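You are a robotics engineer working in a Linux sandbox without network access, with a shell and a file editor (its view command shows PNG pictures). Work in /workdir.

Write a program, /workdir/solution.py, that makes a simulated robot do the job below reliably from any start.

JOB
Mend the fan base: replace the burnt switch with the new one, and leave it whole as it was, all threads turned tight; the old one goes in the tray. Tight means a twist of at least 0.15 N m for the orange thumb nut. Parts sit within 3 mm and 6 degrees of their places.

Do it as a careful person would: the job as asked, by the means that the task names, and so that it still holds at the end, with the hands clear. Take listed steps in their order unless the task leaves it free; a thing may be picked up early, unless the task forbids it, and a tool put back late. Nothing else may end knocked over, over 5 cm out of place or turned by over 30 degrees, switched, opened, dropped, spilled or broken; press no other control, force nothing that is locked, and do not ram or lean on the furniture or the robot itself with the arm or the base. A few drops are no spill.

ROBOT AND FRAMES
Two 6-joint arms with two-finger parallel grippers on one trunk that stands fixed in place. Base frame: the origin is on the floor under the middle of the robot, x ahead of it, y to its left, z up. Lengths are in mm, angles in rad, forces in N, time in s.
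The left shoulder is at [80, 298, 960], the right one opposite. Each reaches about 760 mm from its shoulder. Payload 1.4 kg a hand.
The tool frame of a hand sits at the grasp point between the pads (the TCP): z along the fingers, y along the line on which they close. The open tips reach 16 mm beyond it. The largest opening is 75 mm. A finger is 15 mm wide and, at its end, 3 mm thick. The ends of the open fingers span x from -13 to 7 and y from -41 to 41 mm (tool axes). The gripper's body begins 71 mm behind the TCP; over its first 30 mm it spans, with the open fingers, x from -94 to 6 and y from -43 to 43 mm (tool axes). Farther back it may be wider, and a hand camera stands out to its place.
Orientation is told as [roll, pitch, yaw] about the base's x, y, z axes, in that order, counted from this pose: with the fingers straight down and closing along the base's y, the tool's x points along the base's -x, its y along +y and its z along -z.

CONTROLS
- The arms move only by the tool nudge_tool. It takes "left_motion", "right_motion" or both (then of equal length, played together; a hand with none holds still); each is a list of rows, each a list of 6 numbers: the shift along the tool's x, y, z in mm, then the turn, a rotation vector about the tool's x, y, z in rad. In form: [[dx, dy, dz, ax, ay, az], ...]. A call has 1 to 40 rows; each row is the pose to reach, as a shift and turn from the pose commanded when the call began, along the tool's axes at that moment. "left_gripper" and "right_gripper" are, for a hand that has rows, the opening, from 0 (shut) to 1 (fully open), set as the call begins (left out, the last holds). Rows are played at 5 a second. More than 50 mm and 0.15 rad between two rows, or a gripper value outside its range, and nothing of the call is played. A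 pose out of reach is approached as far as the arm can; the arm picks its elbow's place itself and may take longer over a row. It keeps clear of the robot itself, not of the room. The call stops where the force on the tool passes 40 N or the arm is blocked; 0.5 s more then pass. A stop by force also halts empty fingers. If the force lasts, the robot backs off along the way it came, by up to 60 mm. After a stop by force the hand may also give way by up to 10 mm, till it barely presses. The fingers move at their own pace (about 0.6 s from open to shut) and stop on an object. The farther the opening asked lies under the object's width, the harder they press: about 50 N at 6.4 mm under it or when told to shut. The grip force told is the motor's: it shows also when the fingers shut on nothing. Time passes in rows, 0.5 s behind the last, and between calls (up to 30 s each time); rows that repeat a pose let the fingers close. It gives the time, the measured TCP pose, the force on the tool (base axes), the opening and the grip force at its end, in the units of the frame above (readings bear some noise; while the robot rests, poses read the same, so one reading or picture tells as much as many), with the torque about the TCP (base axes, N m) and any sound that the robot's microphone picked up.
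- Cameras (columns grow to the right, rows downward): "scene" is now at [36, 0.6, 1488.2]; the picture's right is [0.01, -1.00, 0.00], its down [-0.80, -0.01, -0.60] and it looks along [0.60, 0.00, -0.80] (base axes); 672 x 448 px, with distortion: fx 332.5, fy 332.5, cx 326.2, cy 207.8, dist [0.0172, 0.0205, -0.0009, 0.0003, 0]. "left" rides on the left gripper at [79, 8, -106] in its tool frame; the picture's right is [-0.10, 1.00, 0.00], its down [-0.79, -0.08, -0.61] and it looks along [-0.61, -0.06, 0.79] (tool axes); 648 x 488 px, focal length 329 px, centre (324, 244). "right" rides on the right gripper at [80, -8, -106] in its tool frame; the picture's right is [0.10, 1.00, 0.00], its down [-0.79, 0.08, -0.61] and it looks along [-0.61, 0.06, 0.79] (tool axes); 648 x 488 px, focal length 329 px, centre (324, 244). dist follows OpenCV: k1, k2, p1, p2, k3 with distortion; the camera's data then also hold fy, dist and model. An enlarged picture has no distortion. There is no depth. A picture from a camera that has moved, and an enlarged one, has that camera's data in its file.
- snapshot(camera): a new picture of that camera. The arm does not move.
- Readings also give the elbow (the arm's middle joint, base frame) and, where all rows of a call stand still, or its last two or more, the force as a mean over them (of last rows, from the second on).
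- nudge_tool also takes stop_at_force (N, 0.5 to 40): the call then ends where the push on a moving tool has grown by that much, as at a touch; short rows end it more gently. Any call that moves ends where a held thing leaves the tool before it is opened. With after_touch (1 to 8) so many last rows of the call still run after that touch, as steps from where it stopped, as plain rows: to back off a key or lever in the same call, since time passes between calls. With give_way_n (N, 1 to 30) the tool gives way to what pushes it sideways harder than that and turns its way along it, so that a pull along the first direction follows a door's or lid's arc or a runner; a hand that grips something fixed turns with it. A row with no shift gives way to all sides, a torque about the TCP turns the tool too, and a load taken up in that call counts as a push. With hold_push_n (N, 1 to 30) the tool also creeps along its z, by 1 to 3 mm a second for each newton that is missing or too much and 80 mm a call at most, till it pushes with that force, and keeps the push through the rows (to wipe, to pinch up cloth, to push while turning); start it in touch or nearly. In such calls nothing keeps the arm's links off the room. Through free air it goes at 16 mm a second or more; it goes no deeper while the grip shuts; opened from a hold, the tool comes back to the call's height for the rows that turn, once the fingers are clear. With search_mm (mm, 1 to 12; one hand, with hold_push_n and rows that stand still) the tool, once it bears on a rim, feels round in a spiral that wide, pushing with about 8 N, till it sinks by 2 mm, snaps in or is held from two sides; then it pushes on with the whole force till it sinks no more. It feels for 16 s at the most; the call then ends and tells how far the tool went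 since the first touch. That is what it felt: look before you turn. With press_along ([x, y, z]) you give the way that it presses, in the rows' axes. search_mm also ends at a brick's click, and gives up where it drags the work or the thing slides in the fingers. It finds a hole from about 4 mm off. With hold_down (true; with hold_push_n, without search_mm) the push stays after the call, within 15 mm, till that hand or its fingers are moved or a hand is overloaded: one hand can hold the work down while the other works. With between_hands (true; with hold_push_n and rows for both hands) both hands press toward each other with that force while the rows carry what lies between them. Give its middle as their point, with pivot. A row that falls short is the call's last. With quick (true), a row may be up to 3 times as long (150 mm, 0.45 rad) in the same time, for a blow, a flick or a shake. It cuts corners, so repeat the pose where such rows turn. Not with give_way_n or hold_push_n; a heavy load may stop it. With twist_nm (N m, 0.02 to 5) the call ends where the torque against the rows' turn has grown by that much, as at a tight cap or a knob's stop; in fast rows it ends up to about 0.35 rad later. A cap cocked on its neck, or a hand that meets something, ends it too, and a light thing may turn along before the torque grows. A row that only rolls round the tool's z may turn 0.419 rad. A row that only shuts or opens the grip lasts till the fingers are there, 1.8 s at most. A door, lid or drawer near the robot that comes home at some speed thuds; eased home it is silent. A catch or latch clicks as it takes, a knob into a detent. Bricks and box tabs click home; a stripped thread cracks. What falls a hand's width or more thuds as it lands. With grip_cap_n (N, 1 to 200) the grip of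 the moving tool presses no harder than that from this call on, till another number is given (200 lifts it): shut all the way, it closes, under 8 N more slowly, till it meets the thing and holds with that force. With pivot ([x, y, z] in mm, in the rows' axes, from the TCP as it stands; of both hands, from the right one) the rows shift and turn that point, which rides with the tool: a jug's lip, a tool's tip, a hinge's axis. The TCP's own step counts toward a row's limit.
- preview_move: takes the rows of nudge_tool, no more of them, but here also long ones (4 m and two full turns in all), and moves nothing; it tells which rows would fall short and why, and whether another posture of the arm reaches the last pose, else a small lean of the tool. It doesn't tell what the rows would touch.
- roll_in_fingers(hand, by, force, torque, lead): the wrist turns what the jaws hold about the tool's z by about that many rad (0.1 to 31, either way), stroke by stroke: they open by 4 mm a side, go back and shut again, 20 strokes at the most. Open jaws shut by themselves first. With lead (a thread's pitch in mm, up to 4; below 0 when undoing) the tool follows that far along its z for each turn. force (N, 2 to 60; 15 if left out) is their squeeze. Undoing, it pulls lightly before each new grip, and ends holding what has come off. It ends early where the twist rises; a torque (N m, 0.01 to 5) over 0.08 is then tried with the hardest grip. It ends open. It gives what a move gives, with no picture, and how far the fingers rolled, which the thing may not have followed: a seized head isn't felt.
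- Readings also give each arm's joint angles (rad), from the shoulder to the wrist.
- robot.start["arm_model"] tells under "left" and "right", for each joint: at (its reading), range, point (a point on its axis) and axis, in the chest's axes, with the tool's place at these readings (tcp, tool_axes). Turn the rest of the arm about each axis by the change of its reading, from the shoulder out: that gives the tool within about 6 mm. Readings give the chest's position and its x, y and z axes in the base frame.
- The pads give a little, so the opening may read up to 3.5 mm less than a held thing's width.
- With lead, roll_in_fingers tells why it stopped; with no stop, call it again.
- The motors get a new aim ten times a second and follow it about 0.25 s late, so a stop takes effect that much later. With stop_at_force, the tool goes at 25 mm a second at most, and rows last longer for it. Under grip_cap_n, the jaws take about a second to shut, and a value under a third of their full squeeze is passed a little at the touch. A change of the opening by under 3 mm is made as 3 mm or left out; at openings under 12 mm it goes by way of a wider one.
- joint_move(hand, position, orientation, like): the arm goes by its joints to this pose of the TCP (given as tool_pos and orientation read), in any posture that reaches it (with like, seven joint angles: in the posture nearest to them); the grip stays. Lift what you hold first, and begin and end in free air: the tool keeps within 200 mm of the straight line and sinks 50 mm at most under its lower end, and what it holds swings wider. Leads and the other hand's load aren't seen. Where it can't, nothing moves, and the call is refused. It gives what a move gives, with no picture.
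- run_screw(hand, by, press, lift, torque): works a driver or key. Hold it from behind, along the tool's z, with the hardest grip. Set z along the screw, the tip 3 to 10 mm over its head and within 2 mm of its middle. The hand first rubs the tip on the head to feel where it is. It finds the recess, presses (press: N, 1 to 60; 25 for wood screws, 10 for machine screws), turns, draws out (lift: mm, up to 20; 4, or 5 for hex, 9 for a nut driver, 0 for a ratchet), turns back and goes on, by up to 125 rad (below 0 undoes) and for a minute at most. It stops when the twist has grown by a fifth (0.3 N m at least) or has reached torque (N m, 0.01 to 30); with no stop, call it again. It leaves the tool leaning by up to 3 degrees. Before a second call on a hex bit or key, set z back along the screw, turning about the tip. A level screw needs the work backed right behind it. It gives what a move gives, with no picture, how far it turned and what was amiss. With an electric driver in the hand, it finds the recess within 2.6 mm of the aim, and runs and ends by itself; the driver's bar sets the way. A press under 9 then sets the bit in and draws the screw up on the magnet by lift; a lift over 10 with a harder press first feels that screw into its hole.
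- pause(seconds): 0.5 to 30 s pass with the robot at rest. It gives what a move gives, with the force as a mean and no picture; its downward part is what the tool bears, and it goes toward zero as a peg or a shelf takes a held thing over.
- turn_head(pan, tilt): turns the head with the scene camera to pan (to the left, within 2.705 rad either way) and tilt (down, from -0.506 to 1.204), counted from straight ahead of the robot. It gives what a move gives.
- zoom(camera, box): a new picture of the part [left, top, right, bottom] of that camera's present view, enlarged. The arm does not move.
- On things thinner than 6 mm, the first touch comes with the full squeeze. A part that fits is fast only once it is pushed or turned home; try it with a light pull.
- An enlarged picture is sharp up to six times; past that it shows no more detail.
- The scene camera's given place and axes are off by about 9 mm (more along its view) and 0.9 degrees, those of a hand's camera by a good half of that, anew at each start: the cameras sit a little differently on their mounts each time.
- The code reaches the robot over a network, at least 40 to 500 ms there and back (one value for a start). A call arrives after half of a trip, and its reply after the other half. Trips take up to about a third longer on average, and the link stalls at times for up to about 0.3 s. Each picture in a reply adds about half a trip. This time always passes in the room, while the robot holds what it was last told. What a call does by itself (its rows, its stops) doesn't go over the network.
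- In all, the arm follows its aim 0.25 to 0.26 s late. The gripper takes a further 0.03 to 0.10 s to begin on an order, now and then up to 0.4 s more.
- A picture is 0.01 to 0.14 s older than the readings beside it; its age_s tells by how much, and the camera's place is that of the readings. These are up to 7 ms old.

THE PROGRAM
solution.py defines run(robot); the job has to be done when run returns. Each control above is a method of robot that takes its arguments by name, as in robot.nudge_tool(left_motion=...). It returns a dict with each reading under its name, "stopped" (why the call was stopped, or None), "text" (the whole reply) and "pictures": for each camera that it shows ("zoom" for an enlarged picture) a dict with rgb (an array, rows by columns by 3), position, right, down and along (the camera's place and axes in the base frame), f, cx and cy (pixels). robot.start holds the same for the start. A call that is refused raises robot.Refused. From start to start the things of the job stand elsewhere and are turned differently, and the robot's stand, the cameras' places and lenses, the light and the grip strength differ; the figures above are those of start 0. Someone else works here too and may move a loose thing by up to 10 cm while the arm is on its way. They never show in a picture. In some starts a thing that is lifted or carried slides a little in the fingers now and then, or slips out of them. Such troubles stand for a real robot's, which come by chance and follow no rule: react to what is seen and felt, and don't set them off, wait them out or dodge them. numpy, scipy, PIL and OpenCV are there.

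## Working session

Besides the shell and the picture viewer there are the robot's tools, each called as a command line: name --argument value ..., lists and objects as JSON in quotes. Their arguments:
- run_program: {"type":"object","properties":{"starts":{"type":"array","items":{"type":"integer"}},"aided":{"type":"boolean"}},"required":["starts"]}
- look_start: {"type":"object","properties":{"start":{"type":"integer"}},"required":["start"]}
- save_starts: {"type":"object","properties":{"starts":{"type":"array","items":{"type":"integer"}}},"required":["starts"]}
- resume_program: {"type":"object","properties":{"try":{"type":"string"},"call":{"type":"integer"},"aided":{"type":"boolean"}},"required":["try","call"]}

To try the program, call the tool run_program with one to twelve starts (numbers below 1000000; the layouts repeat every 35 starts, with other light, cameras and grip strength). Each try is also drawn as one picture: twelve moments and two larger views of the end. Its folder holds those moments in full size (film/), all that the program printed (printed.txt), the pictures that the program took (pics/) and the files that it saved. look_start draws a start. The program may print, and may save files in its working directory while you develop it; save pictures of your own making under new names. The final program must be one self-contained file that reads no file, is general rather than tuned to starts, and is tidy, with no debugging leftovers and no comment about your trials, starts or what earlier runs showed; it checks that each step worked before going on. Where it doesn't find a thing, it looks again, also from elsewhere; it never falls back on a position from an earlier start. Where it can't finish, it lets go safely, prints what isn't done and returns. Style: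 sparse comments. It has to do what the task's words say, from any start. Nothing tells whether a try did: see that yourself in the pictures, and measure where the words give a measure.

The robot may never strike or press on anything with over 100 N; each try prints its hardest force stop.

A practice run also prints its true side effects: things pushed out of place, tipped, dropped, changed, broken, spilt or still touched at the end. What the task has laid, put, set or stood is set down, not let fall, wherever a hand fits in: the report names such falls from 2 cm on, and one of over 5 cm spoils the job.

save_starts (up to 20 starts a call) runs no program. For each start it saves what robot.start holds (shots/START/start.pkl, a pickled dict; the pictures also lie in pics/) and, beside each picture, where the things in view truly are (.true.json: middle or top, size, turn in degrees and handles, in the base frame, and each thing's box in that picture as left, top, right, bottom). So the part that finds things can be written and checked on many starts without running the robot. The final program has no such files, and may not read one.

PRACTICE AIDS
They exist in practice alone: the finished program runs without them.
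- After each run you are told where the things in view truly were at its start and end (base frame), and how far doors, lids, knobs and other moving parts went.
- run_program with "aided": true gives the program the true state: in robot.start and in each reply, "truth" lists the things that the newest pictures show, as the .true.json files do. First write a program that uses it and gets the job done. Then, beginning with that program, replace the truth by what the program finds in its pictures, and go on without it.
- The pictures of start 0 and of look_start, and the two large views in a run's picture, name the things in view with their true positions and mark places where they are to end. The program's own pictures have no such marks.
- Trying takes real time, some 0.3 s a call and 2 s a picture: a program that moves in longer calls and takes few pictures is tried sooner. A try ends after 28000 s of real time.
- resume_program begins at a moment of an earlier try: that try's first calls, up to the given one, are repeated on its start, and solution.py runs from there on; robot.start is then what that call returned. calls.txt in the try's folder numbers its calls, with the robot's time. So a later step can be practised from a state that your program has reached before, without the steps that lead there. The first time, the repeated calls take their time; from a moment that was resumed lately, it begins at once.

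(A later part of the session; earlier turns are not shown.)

```bash
cd /workdir; cat src/a_geom.py src/b_kin.py
```

```text
"""Replaces the burnt switch of the fan base. Lengths in mm, angles in rad, poses as 4 x 4 matrices."""
import copy
import itertools

import cv2
import numpy as np
from scipy import ndimage
from scipy.spatial import ConvexHull
from scipy.spatial.transform import Rotation

UP = np.array([0., 0., 1.])
DEG = np.pi / 180


class Trouble(Exception):
    """A step did not work."""


# ---------------------------------------------------------------- geometry

def rot(v):
    return cv2.Rodrigues(np.array(v, float))[0]


def rotvec(R):
    return Rotation.from_matrix(R).as_rotvec()


def rz(a):
    c, s = np.cos(a), np.sin(a)
    return np.array([[c, -s, 0], [s, c, 0], [0, 0, 1.]])


def ry(a):
    c, s = np.cos(a), np.sin(a)
    return np.array([[c, 0, s], [0, 1., 0], [-s, 0, c]])


def rx(a):
    c, s = np.cos(a), np.sin(a)
    return np.array([[1., 0, 0], [0, c, -s], [0, s, c]])


def pose(R=None, p=(0, 0, 0)):
    T = np.eye(4)
    if R is not None:
        T[:3, :3] = R
    T[:3, 3] = p
    return T


def shift(x=0., y=0., z=0.):
    return pose(None, (x, y, z))


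def twist(x):
    return pose(rot(x[3:]), x[:3])


def twists(X):
    T = np.tile(np.eye(4), (len(X), 1, 1))
    T[:, :3, :3], T[:, :3, 3] = Rotation.from_rotvec(X[:, 3:]).as_matrix(), X[:, :3]
    return T


def untwist(T):
    return np.r_[T[:3, 3], rotvec(T[:3, :3])]


def inv(T):
    return pose(T[:3, :3].T, -T[:3, :3].T @ T[:3, 3])


def adjoint(T):
    R, p = T[:3, :3], T[:3, 3]
    return np.block([[R, np.cross(p, R.T).T], [np.zeros((3, 3)), R]])


def spread_about(frame, sigmas):
    """The covariance of a twist whose parts are independent in the given frame."""
    A = adjoint(frame) * sigmas
    return A @ A.T


def apply(T, P):
    return np.asarray(P, float) @ T[:3, :3].T + T[:3, 3]


def unit(v):
    return np.asarray(v, float) / np.linalg.norm(v)


def wrap(a):
    return (a + np.pi) % (2 * np.pi) - np.pi


def heading(T):
    return np.arctan2(T[1, 0] - T[0, 1], T[0, 0] + T[1, 1])


def tilt(T):
    return np.arccos(np.clip(T[2, 2], -1, 1))


def levelled(T):
    return pose(rz(heading(T)), T[:3, 3])


def turned(T, a):
    """The pose turned about the vertical through its own origin."""
    return pose(rz(a) @ T[:3, :3], T[:3, 3])


def raised(T, h):
    return shift(z=h) @ T


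def swing(a, b):
    """The least turn that takes direction a to direction b."""
    axis = np.cross(a, b)
    angle = np.arctan2(np.linalg.norm(axis), a @ b)
    return rot(unit(axis if np.linalg.norm(axis) > 1e-9 else np.cross(a, np.roll(a, 1))) * angle)


def gap(A, B):
    """How far apart two poses are, as a length and an angle."""
    return np.linalg.norm(A[:3, 3] - B[:3, 3]), np.linalg.norm(rotvec(A[:3, :3].T @ B[:3, :3]))


def blend(A, B, t):
    return pose(A[:3, :3] @ rot(rotvec(A[:3, :3].T @ B[:3, :3]) * t), A[:3, 3] + (B[:3, 3] - A[:3, 3]) * t)


def between(A, B, step=20., turn=0.1):
    d, a = gap(A, B)
    n = int(max(1, np.ceil(d / step), np.ceil(a / turn)))
    return [blend(A, B, i / n) for i in range(1, n + 1)]


def span(half, step):
    n = int(np.ceil(half / step - 1e-6))
    return np.arange(-n, n + 1) * step


def grid_moves(xs=(0,), ys=(0,), zs=(0,), turns=(0,)):
    g = np.array(np.meshgrid(xs, ys, zs, turns, indexing='ij'), float).reshape(4, -1)
    M = np.tile(np.eye(4), (g.shape[1], 1, 1))
    M[:, :3, 3] = g[:3].T
    M[:, 0, 0] = M[:, 1, 1] = np.cos(g[3])
    M[:, 1, 0], M[:, 0, 1] = np.sin(g[3]), -np.sin(g[3])
    return M


def outline(hx, hy, z, cut=0., at=(0, 0)):
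    """The corners of a level rectangle, anticlockwise, cut off if so asked."""
    pts = [(hx, hy - cut), (hx - cut, hy), (cut - hx, hy), (-hx, hy - cut)] if cut else [(hx, hy), (-hx, hy)]
    pts = np.r_[pts, np.negative(pts)] + at
    return np.c_[pts, np.full(len(pts), float(z))]


class Solid:
    """A convex body."""

    def __init__(self, corners, planes=None):
        self.corners = np.asarray(corners, float)
        self.planes = np.unique(ConvexHull(self.corners).equations.round(6), axis=0) if planes is None else planes
        self.middle = self.corners.mean(0)
        self.radius = np.linalg.norm(self.corners - self.middle, axis=1).max()

    def at(self, T):
        return Solid(apply(T, self.corners), self.planes @ inv(T))

    def distance(self, P):
        return (P @ self.planes[:, :3].T + self.planes[:, 3]).max(-1)

    def entry(self, eye, rays, slack=0.):
        """After how many of its lengths each ray meets the body; infinite if it misses."""
        a = self.planes[:, :3] @ eye + self.planes[:, 3] - slack
        b = rays @ self.planes[:, :3].T
        t = -a / np.where(np.abs(b) < 1e-9, 1e-9, b)
        enter = np.where(b < 0, t, 0).max(-1)
        return np.where(enter < np.where(b >= 0, t, np.inf).min(-1), enter, np.inf)

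    def hides(self, eye, P, slack=0.):
        return self.entry(eye, P - eye, slack) < 1

    def skin(self, step):
        """Points all over the surface."""
        pts = [self.corners]
        for a, b, c in self.corners[ConvexHull(self.corners).simplices]:
            n = int(np.ceil(max(np.linalg.norm(b - a), np.linalg.norm(c - a), np.linalg.norm(c - b)) / step))
            i, j = np.triu_indices(n + 1)
            pts.append(a + np.outer(i / n, b - a) + np.outer(1 - j / n, c - a))
        pts = np.concatenate(pts)
        return pts[np.unique(np.round(pts / (0.7 * step)), axis=0, return_index=True)[1]]


def block(hx, hy, z0, z1, at=(0, 0), cut=0.):
    return Solid(np.r_[outline(hx, hy, z0, cut, at), outline(hx, hy, z1, cut, at)])


def post(r, z0, z1, at=(0, 0)):
    return block(r, r, z0, z1, at, 0.586 * r)


def prism(r, z0, z1, at=(0, 0), bevel=0., n=16):
    a = np.arange(n) * 2 * np.pi / n
    rings = [(r, z0), (r, z1 - bevel), (r - bevel, z1)] if bevel else [(r, z0), (r, z1)]
    return Solid(np.concatenate([np.c_[at[0] + s * np.cos(a), at[1] + s * np.sin(a), np.full(n, z)] for s, z in rings]))


def rod(a, b, r):
    return post(r, -r / 2, np.linalg.norm(b - a) + r / 2).at(pose(swing(UP, unit(b - a)), a))


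def walls(outer, inner, depth):
    sides = [np.array([outer[i - 1], outer[i], inner[i - 1], inner[i]]) for i in range(len(outer))]
    return [Solid(np.r_[top, top - depth * UP]) for top in sides]


def placed(solids, T):
    return [s.at(T) for s in solids]


def clearance(P, solids, enough=30.):
    """The least distance from the points to the solids, up to enough."""
    best = enough
    middle = (P.min(0) + P.max(0)) / 2
    radius = np.linalg.norm(P.max(0) - middle)
    for s in solids:
        if s.distance(middle) < radius + best:
            best = min(best, s.distance(P).min())
    return best


# ---------------------------------------------------------------- the robot's build

SIDE = {'left': 1., 'right': -1.}
FINGERS_DOWN = np.diag([-1., 1., -1.])
# A nearly straight elbow spoils the force readings, so it stays bent.
Q_LOW = np.array([-1.9, -1.47, 0.64, -1.47, 0.2, -2.])
Q_HIGH = np.array([1.9, 2., 2.9, 1.48, 2.94, 2.])
Q_REST = np.array([-0.8, 0.1, 1.6, 1.3, np.pi / 2, 0.])
UPPER_ARM, FOREARM, FOREARM_ANGLE, WRIST = 264., np.hypot(245, 60), np.arctan2(60, 245), 74.
WRIST_TO_TCP = np.array([44., 0., 166.3])
TOLD_MOUNT = {'left': pose(rot([-0.4962, -0.5473, 1.6021]), [79.47, 7.77, -105.6]),
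              'right': pose(rot([-0.5332, -0.4836, 1.4159]), [79.47, -7.77, -105.6])}


def shoulder(hand):
    return np.array([60., 300. * SIDE[hand], 960.])


def tool_axes(yaw, lean=0.):
    """Fingers down and turned by yaw, with their tips leaning ahead by lean."""
    return rz(yaw) @ ry(-lean) @ FINGERS_DOWN


def arm_points(hand, q):
    """The tool's pose, and the places of the elbow and the two wrist joints."""
    s = SIDE[hand]
    A = rz(-s * q[0])
    rise = np.pi / 2 - q[1]
    fore = rise - q[2] + FOREARM_ANGLE
    pitch = q[1] + q[2] + q[3] - np.pi / 2
    links = np.array([[20 + UPPER_ARM * np.cos(rise), 0, UPPER_ARM * np.sin(rise)],
                      [FOREARM * np.cos(fore), 0, FOREARM * np.sin(fore)],
                      [WRIST * np.cos(pitch), 0, -WRIST * np.sin(pitch)]])
    joints = shoulder(hand) + np.cumsum(links, 0) @ A.T
    R = A @ ry(pitch - np.pi / 2) @ rx(s * (q[4] - np.pi / 2)) @ rz(s * q[5]) @ FINGERS_DOWN
    return pose(R, joints[2] + R @ WRIST_TO_TCP), joints


def forward(hand, q):
    return arm_points(hand, q)[0]


def solve_arm(hand, T):
    """The joint angles for one tool pose or many; out of reach, the elbow is straight."""
    s, R = SIDE[hand], T[..., :3, :3]
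    w = T[..., :3, 3] - R @ WRIST_TO_TCP - shoulder(hand)
    azimuth = np.arctan2(w[..., 1], w[..., 0])
    c, n = np.cos(azimuth)[..., None], np.sin(azimuth)[..., None]
    ahead, aside, up = c * R[..., 0, :] + n * R[..., 1, :], c * R[..., 1, :] - n * R[..., 0, :], R[..., 2, :]
    pitch = np.arctan2(-up[..., 2], ahead[..., 2])
    x, z = np.hypot(w[..., 0], w[..., 1]) - 20. - WRIST * np.cos(pitch), w[..., 2] + WRIST * np.sin(pitch)
    bend = np.arccos(np.clip((x * x + z * z - UPPER_ARM ** 2 - FOREARM ** 2) / (2 * UPPER_ARM * FOREARM), -1, 1))
    lift = np.pi / 2 - np.arctan2(z, x) - np.arctan2(FOREARM * np.sin(bend), UPPER_ARM + FOREARM * np.cos(bend))
    elbow = bend + FOREARM_ANGLE
    hinge = -np.sin(pitch)[..., None] * ahead - np.cos(pitch)[..., None] * up
    return np.stack([-s * azimuth, lift, elbow, pitch - lift - elbow + np.pi / 2,
                     np.pi / 2 + s * np.arcsin(np.clip(aside[..., 2], -1, 1)), s * np.arctan2(hinge[..., 1], hinge[..., 0])], -1)


def jacobian(hand, q):
    """The tool's motion, in its own axes, for each joint's."""
    back = inv(forward(hand, q))
    return np.array([untwist(back @ forward(hand, q + 1e-4 * e)) / 1e-4 for e in np.eye(6)]).T


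# z, the back edge's x, and the thickness
FINGER_PROFILE = [(16., -4.5, 3.), (-10., -30., 7.5), (-34., -55., 17.), (-49., -92., 25.), (-66., -94., 25.)]


def finger_piece(a, b, side):
    return Solid([(x, side * y, z) for z, back, thick in (a, b) for x in (back, 6.5) for y in (0, thick)])


FINGER = {side: [finger_piece(a, b, side) for a, b in zip(FINGER_PROFILE, FINGER_PROFILE[1:])] for side in (1, -1)}
FINGER_SKIN = {side: np.concatenate([s.skin(step) for s, step in zip(FINGER[side], (4, 6, 9, 14))]) for side in (1, -1)}
PALM = [block(50, 45, -101, -62, (-44, 0)), post(32, -170, -101, (-44, 0))]
PALM_SKIN = np.concatenate([s.skin(14) for s in PALM + [block(50, 8, -128, -112, (30, 0))]])
CAMERA_SKIN = block(15, 11, -17, 1).skin(8)


def hand_solids(width):
    return PALM + [s.at(shift(y=side * width / 2)) for side in (1, -1) for s in FINGER[side]]


def hand_skin(hand, width):
    return np.concatenate([FINGER_SKIN[1] + [0, width / 2, 0], FINGER_SKIN[-1] - [0, width / 2, 0], PALM_SKIN,
                           apply(TOLD_MOUNT[hand], CAMERA_SKIN)])


def arm_solids(hand, T):
    elbow, hinge, wrist = arm_points(hand, solve_arm(hand, T))[1]
    return [rod(shoulder(hand), elbow, 55), rod(elbow, hinge, 50), rod(hinge, wrist, 45)] + placed(hand_solids(75), T)


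SHELF = block(165, 430, 500, 850)
TRUNK = [SHELF, post(50, 850, 1450)] + [post(58, 850, 990, shoulder(hand)[:2]) for hand in SIDE]
```

```bash
cd /workdir; cat src/c_vis.py src/d_body.py
```

```text
# ---------------------------------------------------------------- pictures

LAYERS = {'grey': lambda r, g, b: (r + g + b) / 3, 'dark': lambda r, g, b: -np.maximum(np.maximum(r, g), b),
          'pale': lambda r, g, b: np.minimum(r, b), 'orange': lambda r, g, b: r - b, 'blue': lambda r, g, b: b - r,
          'red': lambda r, g, b: r - g}


def ratio(a, b):
    return (a - b) / (a + b + 8)


TINTS = {'blue': lambda r, g, b: (ratio(b, r) - 0.16) / 0.07,
         'red': lambda r, g, b: (ratio(r, g) - ratio(g, b) - 0.16) / 0.08,
         'orange': lambda r, g, b: np.minimum(ratio(g, b) - 0.28, ratio(r, g) - 0.06) / 0.05,
         'dark': lambda r, g, b: (0.5 - np.maximum(r, b) / np.percentile(g, 85)) / 0.15}


class View:
    """A picture. told is the camera's place as the robot gives it, cam the best estimate of it."""

    def __init__(self, pic):
        self.rgb = np.ascontiguousarray(pic['rgb'])
        self.f, self.c = float(pic['f']), np.array([pic['cx'], pic['cy']], float) - 0.5
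        if pic.get('dist') is not None:
            lens = np.array([[self.f, 0, self.c[0]], [0, pic.get('fy', self.f), self.c[1]], [0, 0, 1]])
            flat = lens.copy()
            flat[1, 1] = self.f
            maps = cv2.initUndistortRectifyMap(lens, np.array(pic['dist'], float), None, flat, self.rgb.shape[1::-1], cv2.CV_32FC1)
            self.rgb = cv2.remap(self.rgb, *maps, cv2.INTER_LINEAR, borderMode=cv2.BORDER_REPLICATE)
        self.h, self.w = self.rgb.shape[:2]
        self.channels = cv2.GaussianBlur(self.rgb.astype(np.float32), (0, 0), 0.7).transpose(2, 0, 1)
        axes = np.c_[pic['right'], pic['down'], pic['along']]
        self.told = pose(Rotation.from_matrix(axes).as_matrix(), pic['position'])
        self.cam = self.told
        self.hand = []
        self.cache = {}

    def project(self, Pc):
        Pc = np.asarray(Pc, float)
        return Pc[..., :2] / np.maximum(Pc[..., 2:], 1.) * self.f + self.c

    def pixel(self, P):
        return self.project(apply(inv(self.cam), P))

    def rays(self, uv):
        uv = (np.asarray(uv, float) - self.c) / self.f
        return np.concatenate([uv, np.ones(uv.shape[:-1] + (1,))], -1)

    def on_plane(self, uv, z):
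        d = self.rays(uv) @ self.cam[:3, :3].T
        return self.cam[:3, 3] + d * ((z - self.cam[2, 3]) / np.minimum(d[..., 2:], -1e-3))

    def inside(self, uv, margin=2):
        return (uv > margin).all(-1) & (uv < np.array([self.w, self.h]) - 1 - margin).all(-1)

    def shows(self, Pc, blockers=()):
        """Which points, given in the camera's frame, are in plain sight."""
        seen = self.inside(self.project(Pc)) & (Pc[:, 2] > 10)
        for s in self.hand:
            seen &= ~s.hides(np.zeros(3), Pc, 0.5)
        for s in blockers:
            seen &= ~s.hides(np.zeros(3), Pc, -0.3)
        return seen

    def box(self, P, margin):
        """The part of the picture to enlarge so that it shows these points, with a margin in mm."""
        Pc = apply(inv(self.cam), P)
        uv, size = self.project(Pc), np.array([self.w, self.h])
        share = (np.ptp(uv, axis=0) + 2 * margin * self.f / max(Pc[:, 2].min(), 50)) / size
        half = size * np.clip(share.max(), 1 / 6, 1) / 2
        middle = np.clip((uv.min(0) + uv.max(0)) / 2, half, size - half)
        return [int(round(x)) for x in np.r_[middle - half, middle + half]]

    def layer(self, name):
        if name not in self.cache:
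            self.cache[name] = LAYERS[name](*self.channels)
        return self.cache[name]

    def tint(self, name):
        """From -1 to 1, how surely each pixel has this colour."""
        if (name,) not in self.cache:
            self.cache[name, ] = np.clip(TINTS[name](*self.channels), -1, 1).astype(np.float32)
        return self.cache[name, ]

    def mask(self, solids, grow=0):
        """The pixels that solids in the room cover."""
        mask = np.zeros((self.h, self.w), np.uint8)
        for s in placed(solids, inv(self.cam)):
            if s.corners[:, 2].min() > 1:
                cv2.fillConvexPoly(mask, cv2.convexHull(self.project(s.corners).round().astype(np.int32)), 1)
            else:
                coarse = np.moveaxis(np.mgrid[0:self.h:4, 0:self.w:4][::-1], 0, 2) + 1.5
                mask |= cv2.resize(np.isfinite(s.entry(np.zeros(3), self.rays(coarse))).astype(np.uint8), (self.w, self.h))
        return cv2.dilate(mask, np.ones((2 * grow + 1,) * 2, np.uint8)) > 0

    def slopes(self, name, blur):
        if (name, blur) not in self.cache:
            im = cv2.GaussianBlur(self.layer(name), (0, 0), blur)
            g = np.dstack([cv2.Sobel(im, cv2.CV_32F, 1, 0), cv2.Sobel(im, cv2.CV_32F, 0, 1)]) * (blur / 8)
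            self.cache[name, blur] = g / (np.linalg.norm(g, axis=2, keepdims=True) + 4)
        return self.cache[name, blur]

    def sample(self, name, uv):
        uv = np.asarray(uv, np.float32)
        flat = uv.reshape(-1, uv.shape[-2], 2)
        return cv2.remap(self.layer(name), flat[..., 0], flat[..., 1], cv2.INTER_LINEAR,
                         borderMode=cv2.BORDER_REPLICATE).reshape(uv.shape[:-1])


class Edges:
    """Points along a thing's edges: place, direction, the side on which the layer is higher, and that layer."""

    def __init__(self):
        self.P, self.D, self.B, self.layer = np.zeros((0, 3)), np.zeros((0, 3)), np.zeros((0, 3)), np.zeros(0, 'U6')

    def add(self, P, D, B, layer):
        self.P = np.r_[self.P, P]
        self.D = np.r_[self.D, np.broadcast_to(D, P.shape)]
        self.B = np.r_[self.B, np.broadcast_to(B, P.shape)]
        self.layer = np.r_[self.layer, np.broadcast_to(layer, len(P))]
        return self

    def line(self, a, b, high=(0, 0, 0), layer='grey', n=8):
        a, b = np.array(a, float), np.array(b, float)
        t = (np.arange(n)[:, None] + 0.75) / (n + 0.5)
        return self.add(a + (b - a) * t, unit(b - a), np.array(high, float), layer)

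    def loop(self, corners, inward, layer='grey', step=4.):
        """A level outline; inward is 1 if the inside is higher, -1 if lower, 0 if it may be either."""
        for a, b in zip(corners, np.roll(corners, -1, 0)):
            self.line(a, b, inward * np.cross(UP, unit(b - a)), layer, max(2, int(np.linalg.norm(b - a) / step + 0.3)))
        return self

    def ring(self, middle, r, inward, layer='grey', n=24):
        a = np.arange(n) * 2 * np.pi / n
        out = np.c_[np.cos(a), np.sin(a), 0 * a]
        return self.add(middle + r * out, np.cross(UP, out), -inward * out, layer)

    def join(self, other, T=np.eye(4)):
        return self.add(apply(T, other.P), other.D @ T[:3, :3].T, other.B @ T[:3, :3].T, other.layer)

    def only(self, keep):
        return Edges().add(self.P[keep], self.D[keep], self.B[keep], self.layer[keep])

    def thinned(self, most):
        return self.only(np.arange(len(self.P)) % (1 + len(self.P) // most) == 0)

    def seen(self, view, T, blockers=()):
        """The part in plain sight, with the thing at T and the blockers in the camera's frame."""
        return self.only(view.shows(apply(T, self.P), blockers))


def edge_normals(view, e, T):
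    Pc = apply(T, e.P)
    t = view.project(Pc + e.D @ T[:3, :3].T * 0.1) - view.project(Pc)
    return np.c_[-t[:, 1], t[:, 0]] / np.maximum(np.linalg.norm(t, axis=1, keepdims=True), 1e-9)


def edge_motion(view, e, T, n):
    """How far each point moves across its edge in the picture for each part of a twist."""
    Pc = apply(T, e.P)
    G = np.c_[n, -(n * Pc[:, :2]).sum(1) / Pc[:, 2]] * (view.f / Pc[:, 2:]) @ T[:3, :3]
    return np.c_[G, np.cross(e.P, G)]


def match_edges(view, e, T, reach):
    """For each point: the best step in the picture within reach, the edge's normal and a weight."""
    Pc, n = apply(T, e.P), edge_normals(view, e, T)
    uv, t = view.project(Pc), n[:, ::-1] * [1, -1]
    sign = np.sign(((view.project(Pc + e.B @ T[:3, :3].T * 0.1) - uv) * n).sum(1))[:, None]
    s = span(np.ceil(reach) + 1, 0.5)
    grid = uv[:, None, None] + span(1.5, 1.5)[:, None, None] * t[:, None, None] + s[:, None] * n[:, None, None]
    profile = np.zeros((len(uv), len(s)))
    for name in set(e.layer):
        profile[e.layer == name] = view.sample(name, grid[e.layer == name]).mean(1)
    g, s = profile[:, 2:] - profile[:, :-2], s[1:-1]
    g = np.where(sign == 0, np.abs(g), g * sign) * view.inside(uv)[:, None]
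    peak = np.zeros_like(g)
    peak[:, 1:-1] = g[:, 1:-1] * ((g[:, 1:-1] >= g[:, :-2]) & (g[:, 1:-1] > g[:, 2:]) & (g[:, 1:-1] > 2))
    i, j = np.arange(len(g)), np.argmax(np.sqrt(np.abs(peak)) * np.exp(-0.5 * (s / reach) ** 2), 1)
    top, j = peak[i, j], np.clip(j, 1, len(s) - 2)
    a, b, c = g[i, j - 1], g[i, j], g[i, j + 1]
    off = s[j] + np.clip(0.25 * (a - c) / np.minimum(a - 2 * b + c, -1e-6), -0.5, 0.5)
    return uv + n * off[:, None], n, top / (top + 8.)


class Fit:
    """Moves a model (T takes it to the camera's frame) onto the picture's edges.

    spread is the covariance of the twist from the pose that was expected."""

    def __init__(self, view, e, T, reaches, spread, expected=None):
        expected = T if expected is None else expected
        stiff = np.linalg.inv(np.diag(np.square(spread)) if np.ndim(spread) == 1 else spread)
        self.T, self.share, self.count, self.info = T, 0., 0, np.zeros((6, 6))
        if len(e.P) < 6:
            return
        for reach in reaches:
            q, n, w = match_edges(view, e, T, reach)
            scale = max(0.5, reach / 3)
            for _ in range(3):
                r = ((view.project(apply(T, e.P)) - q) * n).sum(1)
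                J = edge_motion(view, e, T, n)
                weight = w / (1 + (r / scale) ** 2) ** 2 / (4 * scale ** 2)
                self.info = J.T @ (J * weight[:, None])
                T = T @ twist(np.linalg.solve(self.info + stiff, -J.T @ (weight * r) - stiff @ untwist(inv(expected) @ T)))
        self.good = (np.abs(r) < max(0.8, reaches[-1] / 3)) & (w > 0)
        self.T, self.share, self.count = T, self.good.mean(), int(self.good.sum())


def score_poses(view, e, Ts, blur=1.5):
    """How well the model's edges agree with the picture at each of many poses, from 0 to 1."""
    if len(e.P) == 0:
        return np.zeros(len(Ts))
    scores = []
    P, D, B = (x.astype(np.float32) for x in (e.P, e.D, e.B))
    for chunk in np.array_split(np.asarray(Ts, np.float32), 1 + len(Ts) * max(len(P), 16) // 300000):
        Rt = chunk[:, :3, :3].transpose(0, 2, 1)
        Pc, Dc, Bc = P @ Rt + chunk[:, None, :3, 3], D @ Rt, B @ Rt
        xy = Pc[..., :2] / np.maximum(Pc[..., 2:], 1)
        t = Dc[..., :2] - xy * Dc[..., 2:]
        n = t[..., ::-1] * np.float32([-1, 1]) / (np.linalg.norm(t, axis=2, keepdims=True) + 1e-9)
        sign = np.sign((n * (Bc[..., :2] - xy * Bc[..., 2:])).sum(2))
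        uv = (xy * view.f + view.c).astype(np.float32)
        total = 0
        for name in set(e.layer):
            k = e.layer == name
            s = (cv2.remap(view.slopes(name, blur), uv[:, k, 0], uv[:, k, 1], cv2.INTER_LINEAR) * n[:, k]).sum(2)
            total = total + (np.where(sign[:, k] == 0, s, np.maximum(s * sign[:, k], 0)) ** 2).sum(1)
        scores.append(total / len(P))
    return np.concatenate(scores)


def best_pose(view, e, Ts, blur=1.5):
    return Ts[score_poses(view, e.thinned(120), Ts, blur).argmax()]


def finger_edges(width):
    e = Edges()
    for side in (1, -1):
        flip, out = np.array([1, side, 1]), np.array([0, side, 0])
        for a, b, sign, n in [((5.9, 3.45, 11.9), (5.85, 6.88, -7.1), 1, 10), ((6.23, 8.51, -14.1), (6.21, 19.86, -41.1), 1, 14),
                              ((6.57, 0.03, 16), (-4.64, -0.06, 16), -1, 5), ((-4.64, -0.06, 16), (-17.05, 0, 2.9), -1, 8),
                              ((-17.05, 0, 2.9), (-31.94, 0.94, -14.1), -1, 12)]:
            e.line(a * flip + out * width / 2, b * flip + out * width / 2, sign * out, n=n)
        e.line((6.57, side * (width / 2 + 0.3), 14.9), (6.57, side * (width / 2 + 2.2), 14.9), UP, n=3)
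    return e


def find_mount(view, hand, width):
    """Where a hand's camera truly sits in the tool frame, from the outline of the fingers."""
    e, told = finger_edges(width), inv(TOLD_MOUNT[hand])
    T = best_pose(view, e, grid_moves(span(14, 1), span(14, 1), span(24, 3)) @ told)
    fit = Fit(view, e, T, [4, 3, 2, 2], (8, 8, 8, .007, .007, .007), told)
    return inv(fit.T), fit.share


# ---------------------------------------------------------------- finding shapes in pictures

class Shape:
    """Convex pieces, each with its colour (None: its edges are not looked for), and marks on them."""

    def __init__(self, pieces, step, marks=None):
        self.pieces, self.marks = pieces, marks or Edges()
        self.solids, self.colours = [s for s, _ in pieces], np.array([c or '' for _, c in pieces])
        self.corners = np.concatenate([s.corners for s in self.solids])
        self.middle = (self.corners.min(0) + self.corners.max(0)) / 2
        self.radius = np.linalg.norm(self.corners - self.middle, axis=1).max()
        rows = []
        for k in np.flatnonzero(self.colours):
            hull = ConvexHull(self.solids[k].corners)
            normals = hull.equations[:, :3]
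            for (i, j), other in np.ndenumerate(hull.neighbors):
                if other > i and normals[i] @ normals[other] < 0.999:
                    a, b = hull.points[np.sort(np.delete(hull.simplices[i], j))]
                    n = max(1, round(np.linalg.norm(b - a) / step))
                    rows += [np.r_[a + (b - a) * (m + 0.75) / (n + 0.5), unit(b - a), normals[i], normals[other], k] for m in range(n)]
        self.rows = np.reshape(rows, (-1, 13))

    def edges(self, eye):
        """The outlines, folds and marks that are seen from a point."""
        P, D, N1, N2, owner = np.split(self.rows, [3, 6, 9, 12], 1)
        sight = (eye - P) / np.linalg.norm(eye - P, axis=1, keepdims=True)
        a, b = (sight * N1).sum(1), (sight * N2).sum(1)
        rim = a * b < 0
        fold = (np.minimum(a, b) > 0.2) & ((N1 * N2).sum(1) < 0.6)
        P, D, out, colour, rim = (x[rim | fold] for x in (P, D, N1 + N2, self.colours[owner[:, 0].astype(int)], rim))
        plain = rim & (colour != 'grey')
        for s, c in self.pieces:
            plain &= ~((colour == c) & np.isfinite(s.entry(eye, P + 0.7 * out - eye)))
        e = Edges().add(P, D, -out * plain[:, None], np.where(plain, colour, 'grey')).join(self.marks)
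        return e.only(~np.any([s.hides(eye, e.P, -0.15) for s in self.solids], 0))

    def paint(self, T, rays):
        """The colour that each of the camera's rays meets, with the shape at T in the camera's frame."""
        depth = np.array([s.entry(inv(T)[:3, 3], rays @ T[:3, :3]) for s in self.solids])
        return np.where(np.isfinite(depth.min(0)), self.colours[depth.argmin(0)], '')


def track(view, shape, expected, spread, blockers=()):
    """Fits a shape that is expected at a pose, within the spread; all is in the camera's frame."""
    def edges(T):
        return shape.edges(inv(T)[:3, 3]).seen(view, T, placed(blockers, T @ inv(expected)))

    e = edges(expected)
    if len(e.P) < 12:
        return Fit(view, Edges(), expected, [], spread)
    root = np.linalg.cholesky(spread + 1e-10 * np.eye(6))
    J = edge_motion(view, e, expected, edge_normals(view, e, expected)) @ root
    sizes, modes = np.linalg.eigh(J.T @ J / len(J))
    sizes, modes = np.sqrt(np.maximum(sizes[2:], 1e-6)), root @ modes[:, 2:]
    step = 1.5
    while np.prod(2 * np.floor(2.5 * sizes / step) + 1) > 5000:
        step *= 1.15
    grid = np.reshape(np.meshgrid(*[span(np.floor(2.5 * s / step), 1) * step / s for s in sizes]), (4, -1)).T
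    tries = expected @ twists(grid @ modes.T)
    scores = score_poses(view, e.thinned(140), tries, round(max(1., 0.6 * step), 1)) * np.exp(-0.015 * (grid ** 2).sum(1))
    fine = np.clip(view.f / 600, 1, 1.6)
    fits = []
    for _ in range(3):
        k = scores.argmax()
        rough = Fit(view, edges(tries[k]), tries[k], [2 * step + 3, 1.5 * step + 2, step + 2], 3 * spread, expected)
        fits.append(Fit(view, edges(rough.T), rough.T, np.array([4, 3, 2, 2]) * fine, 2 * spread, expected))
        scores[np.linalg.norm((grid - grid[k]) * sizes, axis=1) < 2.5 * step] = 0
        if fits[-1].share > 0.7:
            break
    return max(fits, key=lambda fit: fit.share * fit.count)


def window(view, shape, T, size, n):
    """A square grid of pixels round a shape, so many of its radii wide."""
    middle = apply(T, shape.middle)
    line = (np.arange(n) - (n - 1) / 2) * size * shape.radius * view.f / middle[2] / n
    return (view.project(middle) + np.dstack(np.meshgrid(line, line))).astype(np.float32)


def tints_in(view, shape, uv, depth, blockers):
    """The picture's colours on a grid of pixels; 0 where something stands before that depth."""
    clear = view.shows(view.rays(uv).reshape(-1, 3) * depth, blockers).reshape(uv.shape[:2])
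    blur = max(0.3, (uv[0, 1, 0] - uv[0, 0, 0]) / 2.5)
    return {c: cv2.remap(cv2.GaussianBlur(view.tint(c), (0, 0), blur), uv, None, cv2.INTER_LINEAR) * clear
            for c in set(shape.colours) & set(TINTS)}


def stencil(painted, colour):
    """Weights that favour the colour where it is painted and its absence just outside."""
    own = (painted == colour).astype(np.float32)
    around = cv2.dilate(own, np.ones((5, 5))) * (painted == '')
    return (own - 0.5 * around) * (0.5 if colour == 'dark' else 1)


def likeness(view, shape, T, blockers=()):
    """From -1 to 1, how well the picture's colours agree with the shape at T."""
    uv = window(view, shape, T, 2.4, 40)
    painted = shape.paint(T, view.rays(uv))
    tints = tints_in(view, shape, uv, apply(T, shape.middle)[2] - 0.5 * shape.radius, blockers)
    pairs = [(stencil(painted, c) * (t != 0), t) for c, t in tints.items()]
    return sum((w * t).sum() for w, t in pairs) / (sum(np.abs(w).sum() for w, _ in pairs) + 10)


def likely_poses(view, shape, tries, blockers=(), count=4):
    """Slides each of the poses, which share a middle, over the picture's colours, and gives the best few."""
    middle = apply(tries[0], shape.middle)
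    uv = window(view, shape, tries[0], 4.8, 56)
    tints = tints_in(view, shape, uv, middle[2] - shape.radius, blockers)
    rays = view.rays(uv[14:42, 14:42])
    found = []
    for T in tries:
        painted = shape.paint(T, rays)
        scores = sum(cv2.matchTemplate(t.astype(np.float32), stencil(painted, c).astype(np.float32), cv2.TM_CCORR) for c, t in tints.items())
        _, score, _, at = cv2.minMaxLoc(scores)
        found.append((score, shift(*(np.array(at) - 14) * 4.8 * shape.radius / 56) @ T))
    best = []
    for _, T in sorted(found, key=lambda pair: -pair[0]):
        if len(best) < count and all(gap(T, other)[1] > 0.4 for other in best):
            best.append(T)
    return best
```

```bash
cd /workdir; cat src/e_parts.py src/f_arm.py
```

```text
# ---------------------------------------------------------------- the things

STUDS = [(-56., 68.), (56., -68.)]
HALF_TURN = pose(rz(np.pi))
SOCKET = pose(rz(-np.pi / 2), (0, -4, 39))
X_AXIS, Y_AXIS = np.eye(3)[:2]


def housing_shape():
    outer, inner = outline(90, 100, 80, 20), outline(86.8, 96.8, 80, 18.4)
    solids = walls(outer, inner, 62) + [block(90, 100, 12, 24, cut=20), block(105, 135, 0, 12), block(23, 54, 24, 30.7),
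                                        block(9, 12.5, 30, 39, (0, -4)), post(4.8, 30, 50, (0, 19))]
    marks = Edges().loop(outer, 1, 'pale').loop(inner, -1, 'pale').loop(outline(105, 135, 12), 1, 'orange', 8)
    marks.loop(outline(23, 54, 30.7), -1, 'pale', 6).loop(outline(9.05, 12.55, 39, at=(0, -4)), 1, step=2)
    for x in (1, -1):
        solids.append(block(22, 16, 12, 66, (0, 116 * x)))
        for y in (1, -1):
            solids += [post(5.8, 24, 76, (56 * x, 68 * y)), post(5.4, 24, 66 if x == y else 60, (33 * x, 46 * y))]
            marks.ring(np.array([56 * x, 68 * y, 76]), 6, 1, 'pale', 12)
    return Shape([(s, None) for s in solids] + [(prism(2.95, 76, 88.7, at, 0.6, 12), 'orange') for at in STUDS], 2, marks)


def switch_shape(body, top, button):
    """The origin is under the middle of the body, x along the button, with the plug below."""
    along = pose(ry(np.pi / 2), (0, 0, 8))
    plug = Solid(np.r_[outline(8.2, 4.1, 0.5), outline(8.2, 4.1, -5.7), outline(7.1, 3, -7.1)])
    return Shape([(block(11, 8, 0, 16), body), (block(10.15, 8.2, 12.2, 16.3, (1.15, 0)), top), (plug, 'dark'),
                  (prism(4.55, 15.3, 23.2, bevel=0.8).at(along), button), (prism(2.1, 10, 16, n=8).at(along), top)], 1.5)


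def cover_shape():
    marks = Edges()
    for x, y in STUDS:
        marks.ring(np.array([x, y, 0]), 4.5, 0, n=12)
    return Shape([(block(85.5, 95.5, -4, 0, cut=17.7), 'dark'), (block(18.5, 56, -1, 41), 'dark')], 4, marks)


def battery_shape():
    return Shape([(block(12, 48.5, 0, 52), 'dark'), (block(8.1, 40, 51, 52.2), 'orange')], 3)


def carrier_shape():
    marks = Edges().ring(np.array([33, 46, 0]), 3.8, 0, n=12).ring(np.array([-33, -46, 0]), 3.8, 0, n=12)
    return Shape([(block(42, 58, -3, 0), 'dark'), (block(15.3, 52, -1, 11), 'dark')], 4, marks)


def tray_shape():
    rim = outline(60.3, 45.5, 28, 7)
    solids = walls(rim, outline(55, 40, 28, 6), 28) + [block(56, 41, 0, 4, cut=6)]
    return Shape([(s, None) for s in solids], 4, Edges().loop(rim, 1, 'red'))


def leaflet_shape():
    a, b, c, d = [-96, 210, 2], [-96, -210, 2], [55, -210, 265], [55, 210, 265]
    marks = Edges().line(a, b, UP, n=24).line(b, c, Y_AXIS, n=16).line(c, d, -UP, n=24).line(d, a, -Y_AXIS, n=16)
    return Shape([(Solid([a, b, c, d, [97, 210, 0], [97, -210, 0]]), None)], 4, marks)


class Thing:
    """Something in the room; pose is where it was last seen or put."""

    def __init__(self, name, shape, at=None):
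        self.name, self.shape, self.pose = name, shape, at

    @property
    def solids(self):
        return [] if self.pose is None else placed(self.shape.solids, self.pose)

    @property
    def middle(self):
        return apply(self.pose, self.shape.middle)


class Part(Thing):
    """A thing that is carried.

    downs: the directions that may point down when it lies. holds: for each way of gripping it, the point between
    the pads, the line on which they close, the width there and how far ahead of the TCP that point lies.
    twins: how many turns about its z look alike. lift: how far it goes straight up from its seat."""

    def __init__(self, name, shape, colour, downs, holds, squeeze, lift, twins=1, weight=0., step=10 * DEG):
        super().__init__(name, shape)
        self.colour, self.squeeze, self.lift, self.twins, self.weight, self.step = colour, squeeze, lift, twins, weight, step
        self.small = shape.radius < 30
        self.skin = np.concatenate([s.skin(4 if self.small else 10) for s in shape.solids])
        self.home = self.arm = self.in_hand = None
        self.seated, self.lost = True, False
        self.rests, self.slack = zip(*[self.resting(unit(down)) for down in downs])
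        self.ring = round(2 * np.pi / step)
        grips, widths = [], []
        for point, axis, width, ahead in holds:
            for y in (axis, -axis):
                for angle in np.arange(self.ring) * step:
                    z = rot(y * angle) @ (X_AXIS if y[2] else -UP)
                    R = np.c_[np.cross(y, z), y, z]
                    grips.append(pose(R, point - R @ [1, 0, ahead]))
                    widths.append(width)
        self.grips, self.widths = np.array(grips), np.array(widths)
        self.usable = np.array([clearance(apply(G, hand_skin('left', self.opening(w))), shape.solids, 5) > 1
                                for G, w in zip(grips, widths)])

    def opening(self, width):
        return min(75., width + (14 if self.small else 22))

    def resting(self, down):
        """Its pose when it lies on the face nearest to down, and how far off that it may be let go."""
        hull = Solid(self.shape.corners)
        normal = hull.planes[(hull.planes[:, :3] @ down).argmax(), :3]
        R = swing(normal, -UP)
        centre = max(self.shape.solids, key=lambda s: np.ptp(s.corners, axis=0).prod()).middle
        P = (self.shape.corners - centre) @ R.T
        height = -P[:, 2].min()
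        foot = ConvexHull(P[P[:, 2] < 0.4 - height, :2])
        return pose(R, height * UP - R @ centre), 0.55 * np.arctan2(-foot.equations[:, 2].max(), height)

    def nearest_twin(self, T, like):
        return min((T @ pose(rz(2 * np.pi * k / self.twins)) for k in range(self.twins)), key=lambda W: gap(W, like)[1])


def make_switch(name, shape, colour):
    holds = [((0, 0, 8.5), Y_AXIS, 16, 12.5), ((6.1, 0, 8), X_AXIS, 34, 12.5), ((0, 0, 4.6), UP, 23.3, 12.5)]
    return Part(name, shape, colour, [-UP, Y_AXIS, -Y_AXIS, UP, -X_AXIS], holds, 25, 45, step=5 * DEG)


def make_nut(name):
    holds = [((0, 0, 7.5), rz(a) @ X_AXIS, 25.5, 12.) for a in np.arange(6) * 30 * DEG] + [((0, 0, 7.5), UP, 15, 8.)]
    side = rz(np.pi / 2 + np.pi / 16) @ X_AXIS
    return Part(name, Shape([(prism(12.75, 0, 15), 'orange')], 2.5), 'orange', [-UP, UP, side], holds, 20, 30, 12)


def make_cover():
    return Part('cover', cover_shape(), 'dark', [-UP], [((0, 0, 25), X_AXIS, 37, 0.)], 40, 55, 2, 1.5)


def make_battery():
    holds = [((0, 0, 32), X_AXIS, 24, 2.), ((0, 0, 26), UP, 52, 8.)]
    return Part('battery', battery_shape(), 'dark', [-UP, X_AXIS, -X_AXIS, Y_AXIS, -Y_AXIS], holds, 40, 40, 2, 3.5)


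def make_carrier():
    return Part('carrier', carrier_shape(), 'dark', [-UP], [((0, 0, 6), X_AXIS, 30.6, 13.)], 40, 40, 2, 1.)


def make_stack():
    """The battery, sitting so tight in its carrier that they move as one."""
    battery, carrier = battery_shape(), carrier_shape()
    shape = Shape(battery.pieces + carrier.pieces, 3.5, carrier.marks)
    return Part('battery with carrier', shape, 'dark', [-UP], [((0, 0, 32), X_AXIS, 24, 2.)], 40, 40, 2, 4.5)


# ---------------------------------------------------------------- one arm

STIFFNESS = 2.2


class Arm:
    """Moves an arm by true poses. Its readings are off by joint angles and a shift, which pictures keep track of."""

    def __init__(self, robot, hand):
        self.robot, self.hand = robot, hand
        self.mount = TOLD_MOUNT[hand]
        self.error = np.zeros(9)
        self.doubt = np.diag(np.square([.02, .02, .02, .04, .04, .04, 7, 7, 8]))
        self.fixed_at = None
        self.trim = np.zeros(6)
        self.heard = ''
        self.resting = False
        self.take(robot.start)
        self.cmd = self.reading

    def take(self, reply):
        h = self.hand
        self.reply = reply  # DEV
        self.reading = pose(Rotation.from_euler('xyz', reply[h + '_orientation']).as_matrix() @ FINGERS_DOWN, reply[h + '_tool_pos'])
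        self.width = reply[h + '_width']
        self.force = np.array(reply.get(h + '_mean force', reply[h + '_wrist_force']), float)
        self.torque = np.array(reply[h + '_ft_torque'], float)
        self.heard += reply.get('heard') or ''

    def true_of(self, reading):
        return shift(*self.error[6:]) @ forward(self.hand, solve_arm(self.hand, reading) + self.error[:6])

    def joints_for(self, T):
        return solve_arm(self.hand, shift(*-self.error[6:]) @ T) - self.error[:6]

    def pose_at(self, q):
        return shift(*self.error[6:]) @ forward(self.hand, q + self.error[:6])

    def reading_for(self, T):
        return forward(self.hand, self.joints_for(T))

    @property
    def pose(self):
        return self.true_of(self.reading)

    def spare(self, T):
        """The least travel that any joint has left at a pose; negative out of reach."""
        q = self.joints_for(T)
        return np.minimum(q - Q_LOW, Q_HIGH - q).min(-1)

    def rows(self, commands):
        return {self.hand + '_motion': [untwist(inv(self.cmd) @ P).tolist() for P in commands]}

    def send(self, commands, grip=None, **options):
        if grip is not None:
            options[self.hand + '_gripper'] = float(np.clip(grip / 75, 0, 1))
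        self.resting = False
        for i in range(0, len(commands), 40):
            part = commands[i:i + 40]
            reply = self.robot.nudge_tool(**self.rows(part), **options)
            self.take(reply)
            short = any(key.startswith(self.hand) and 'out of reach' in key for key in reply)
            self.cmd = part[-1]
            trace('send', self, len(part), grip, options)  # DEV
            if reply['stopped'] or short:
                self.cmd, self.trim = self.reading, np.zeros(6)
                raise Trouble(f"the {self.hand} arm: {reply['stopped'] or 'out of reach'}")

    def follow(self, poses, grip=None, wait=0, rest=0, step=25., turn=0.12, **options):
        """Goes through true poses on straight lines, after wait rows and before rest rows of standing still."""
        commands, last = [self.cmd] * wait, self.cmd
        for T in poses:
            R = self.reading_for(T)
            commands += between(last, pose(rot(self.trim[3:]) @ R[:3, :3], R[:3, 3] + self.trim[:3]), step, turn)
            last = commands[-1]
        self.send(commands + [last] * rest, grip, **options)

    def accepts(self, poses):
        """Whether the robot would get to the last of the poses by way of the others."""
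        try:
            reply = self.robot.preview_move(**self.rows([self.reading_for(T) for T in poses]))
        except self.robot.Refused:
            return True
        short = reply.get(self.hand + ' hand would fall short', '').split('(')[0]
        trace('preview', self, reply)  # DEV
        return str(len(poses)) not in short.replace(',', ' ').split()

    def shut(self, force):
        self.send([self.cmd] * 2, 0, grip_cap_n=force)

    def open(self, width):
        self.send([self.cmd] * 2, width)

    def miss(self, T):
        now = self.pose
        return np.r_[T[:3, 3] - now[:3, 3], rotvec(T[:3, :3] @ now[:3, :3].T)]

    def settle(self, T, near=0.7, tries=4):
        """Goes to a pose and trims the command until the readings agree with it."""
        self.follow([T], rest=1)
        for _ in range(tries):
            miss = self.miss(T)
            if np.linalg.norm(miss[:3]) < near and np.linalg.norm(miss[3:]) < near * 1.2 * DEG:
                break
            self.trim = np.clip(self.trim + 0.8 * miss, *np.outer([-1, 1], [12, 12, 12, .06, .06, .06]))
            self.follow([T])

    def sink(self, T, depth, push, step=2., steer=0.5):
        """Goes down from T in steps until the upward force reaches push; gives the pose then aimed at."""
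        for down in np.arange(step, depth + step, step):
            self.follow([raised(T, -down)])
            if self.force[2] > push:
                break
            self.trim[:2] += steer * self.miss(T)[:2]
        return raised(T, -down)

    def relax(self, bears=0.):
        """Moves the command up or down until about that upward force is left."""
        self.send([raised(self.cmd, np.clip((self.force[2] - bears) / STIFFNESS, -15, 15))])

    def picture(self, box=None):
        if box is None:
            view = View(self.robot.snapshot(camera=self.hand)['pictures'][self.hand])
        else:
            view = View(self.robot.zoom(camera=self.hand, box=box)['pictures']['zoom'])
        self.reading = view.reading = view.told @ inv(TOLD_MOUNT[self.hand])
        view.cam = self.pose @ self.mount
        view.hand = placed(hand_solids(self.width), inv(self.mount))
        return view

    def close_up(self, P, margin):
        """An enlarged picture of some points in the room."""
        frame = copy.copy(self.frame)
        frame.cam = self.pose @ self.mount
        return self.picture(frame.box(P, margin))

    def calibrate(self, view):
        self.frame = view
        for _ in range(3):
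            mount, share = find_mount(view, self.hand, self.width)
            trace('mount', self, mount, share)  # DEV
            if share > 0.5:
                self.mount = mount
                return True
            view = self.picture()
        return False

    def sight(self, view, shape, place, blockers, loose=np.zeros((6, 6)), good=lambda fit: fit.count > 40 and fit.share > 0.4):
        """Corrects the arm's error by a thing in the view, whose place is known but for the covariance loose.

        Gives where the thing then is, or None if it is not seen."""
        doubt = self.doubt.copy()
        if self.fixed_at is not None:
            d, a = gap(self.fixed_at, view.reading)
            doubt += np.diag(np.square([.003] * 6 + [0.7] * 3)) * (0.2 + min(d / 100 + a, 3.))
        tool = self.true_of(view.reading)
        q = solve_arm(self.hand, view.reading) + self.error[:6]
        J = -adjoint(inv(place) @ tool) @ np.c_[jacobian(self.hand, q), np.r_[tool[:3, :3].T, np.zeros((3, 3))]]
        own, back = J @ doubt @ J.T, inv(tool @ self.mount)
        fit = track(view, shape, back @ place, own + loose, placed(blockers, back))
        trace('sight', self, view, fit, back @ place, shape)  # DEV
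        if not good(fit):
            return None
        place = place @ twist(loose @ np.linalg.solve(own + loose, untwist(inv(back @ place) @ fit.T)))
        for _ in range(3):
            seen = self.true_of(view.reading) @ self.mount @ fit.T
            self.error += doubt @ J.T @ np.linalg.solve(own, untwist(inv(place) @ seen))
        noise = np.linalg.inv(fit.info + 1e-9 * np.eye(6)) + loose + 1e-3 * own
        self.doubt = np.linalg.inv(np.linalg.inv(doubt) + J.T @ np.linalg.solve(noise, J))
        self.fixed_at = view.reading
        view.cam = self.true_of(view.reading) @ self.mount
        return place
```

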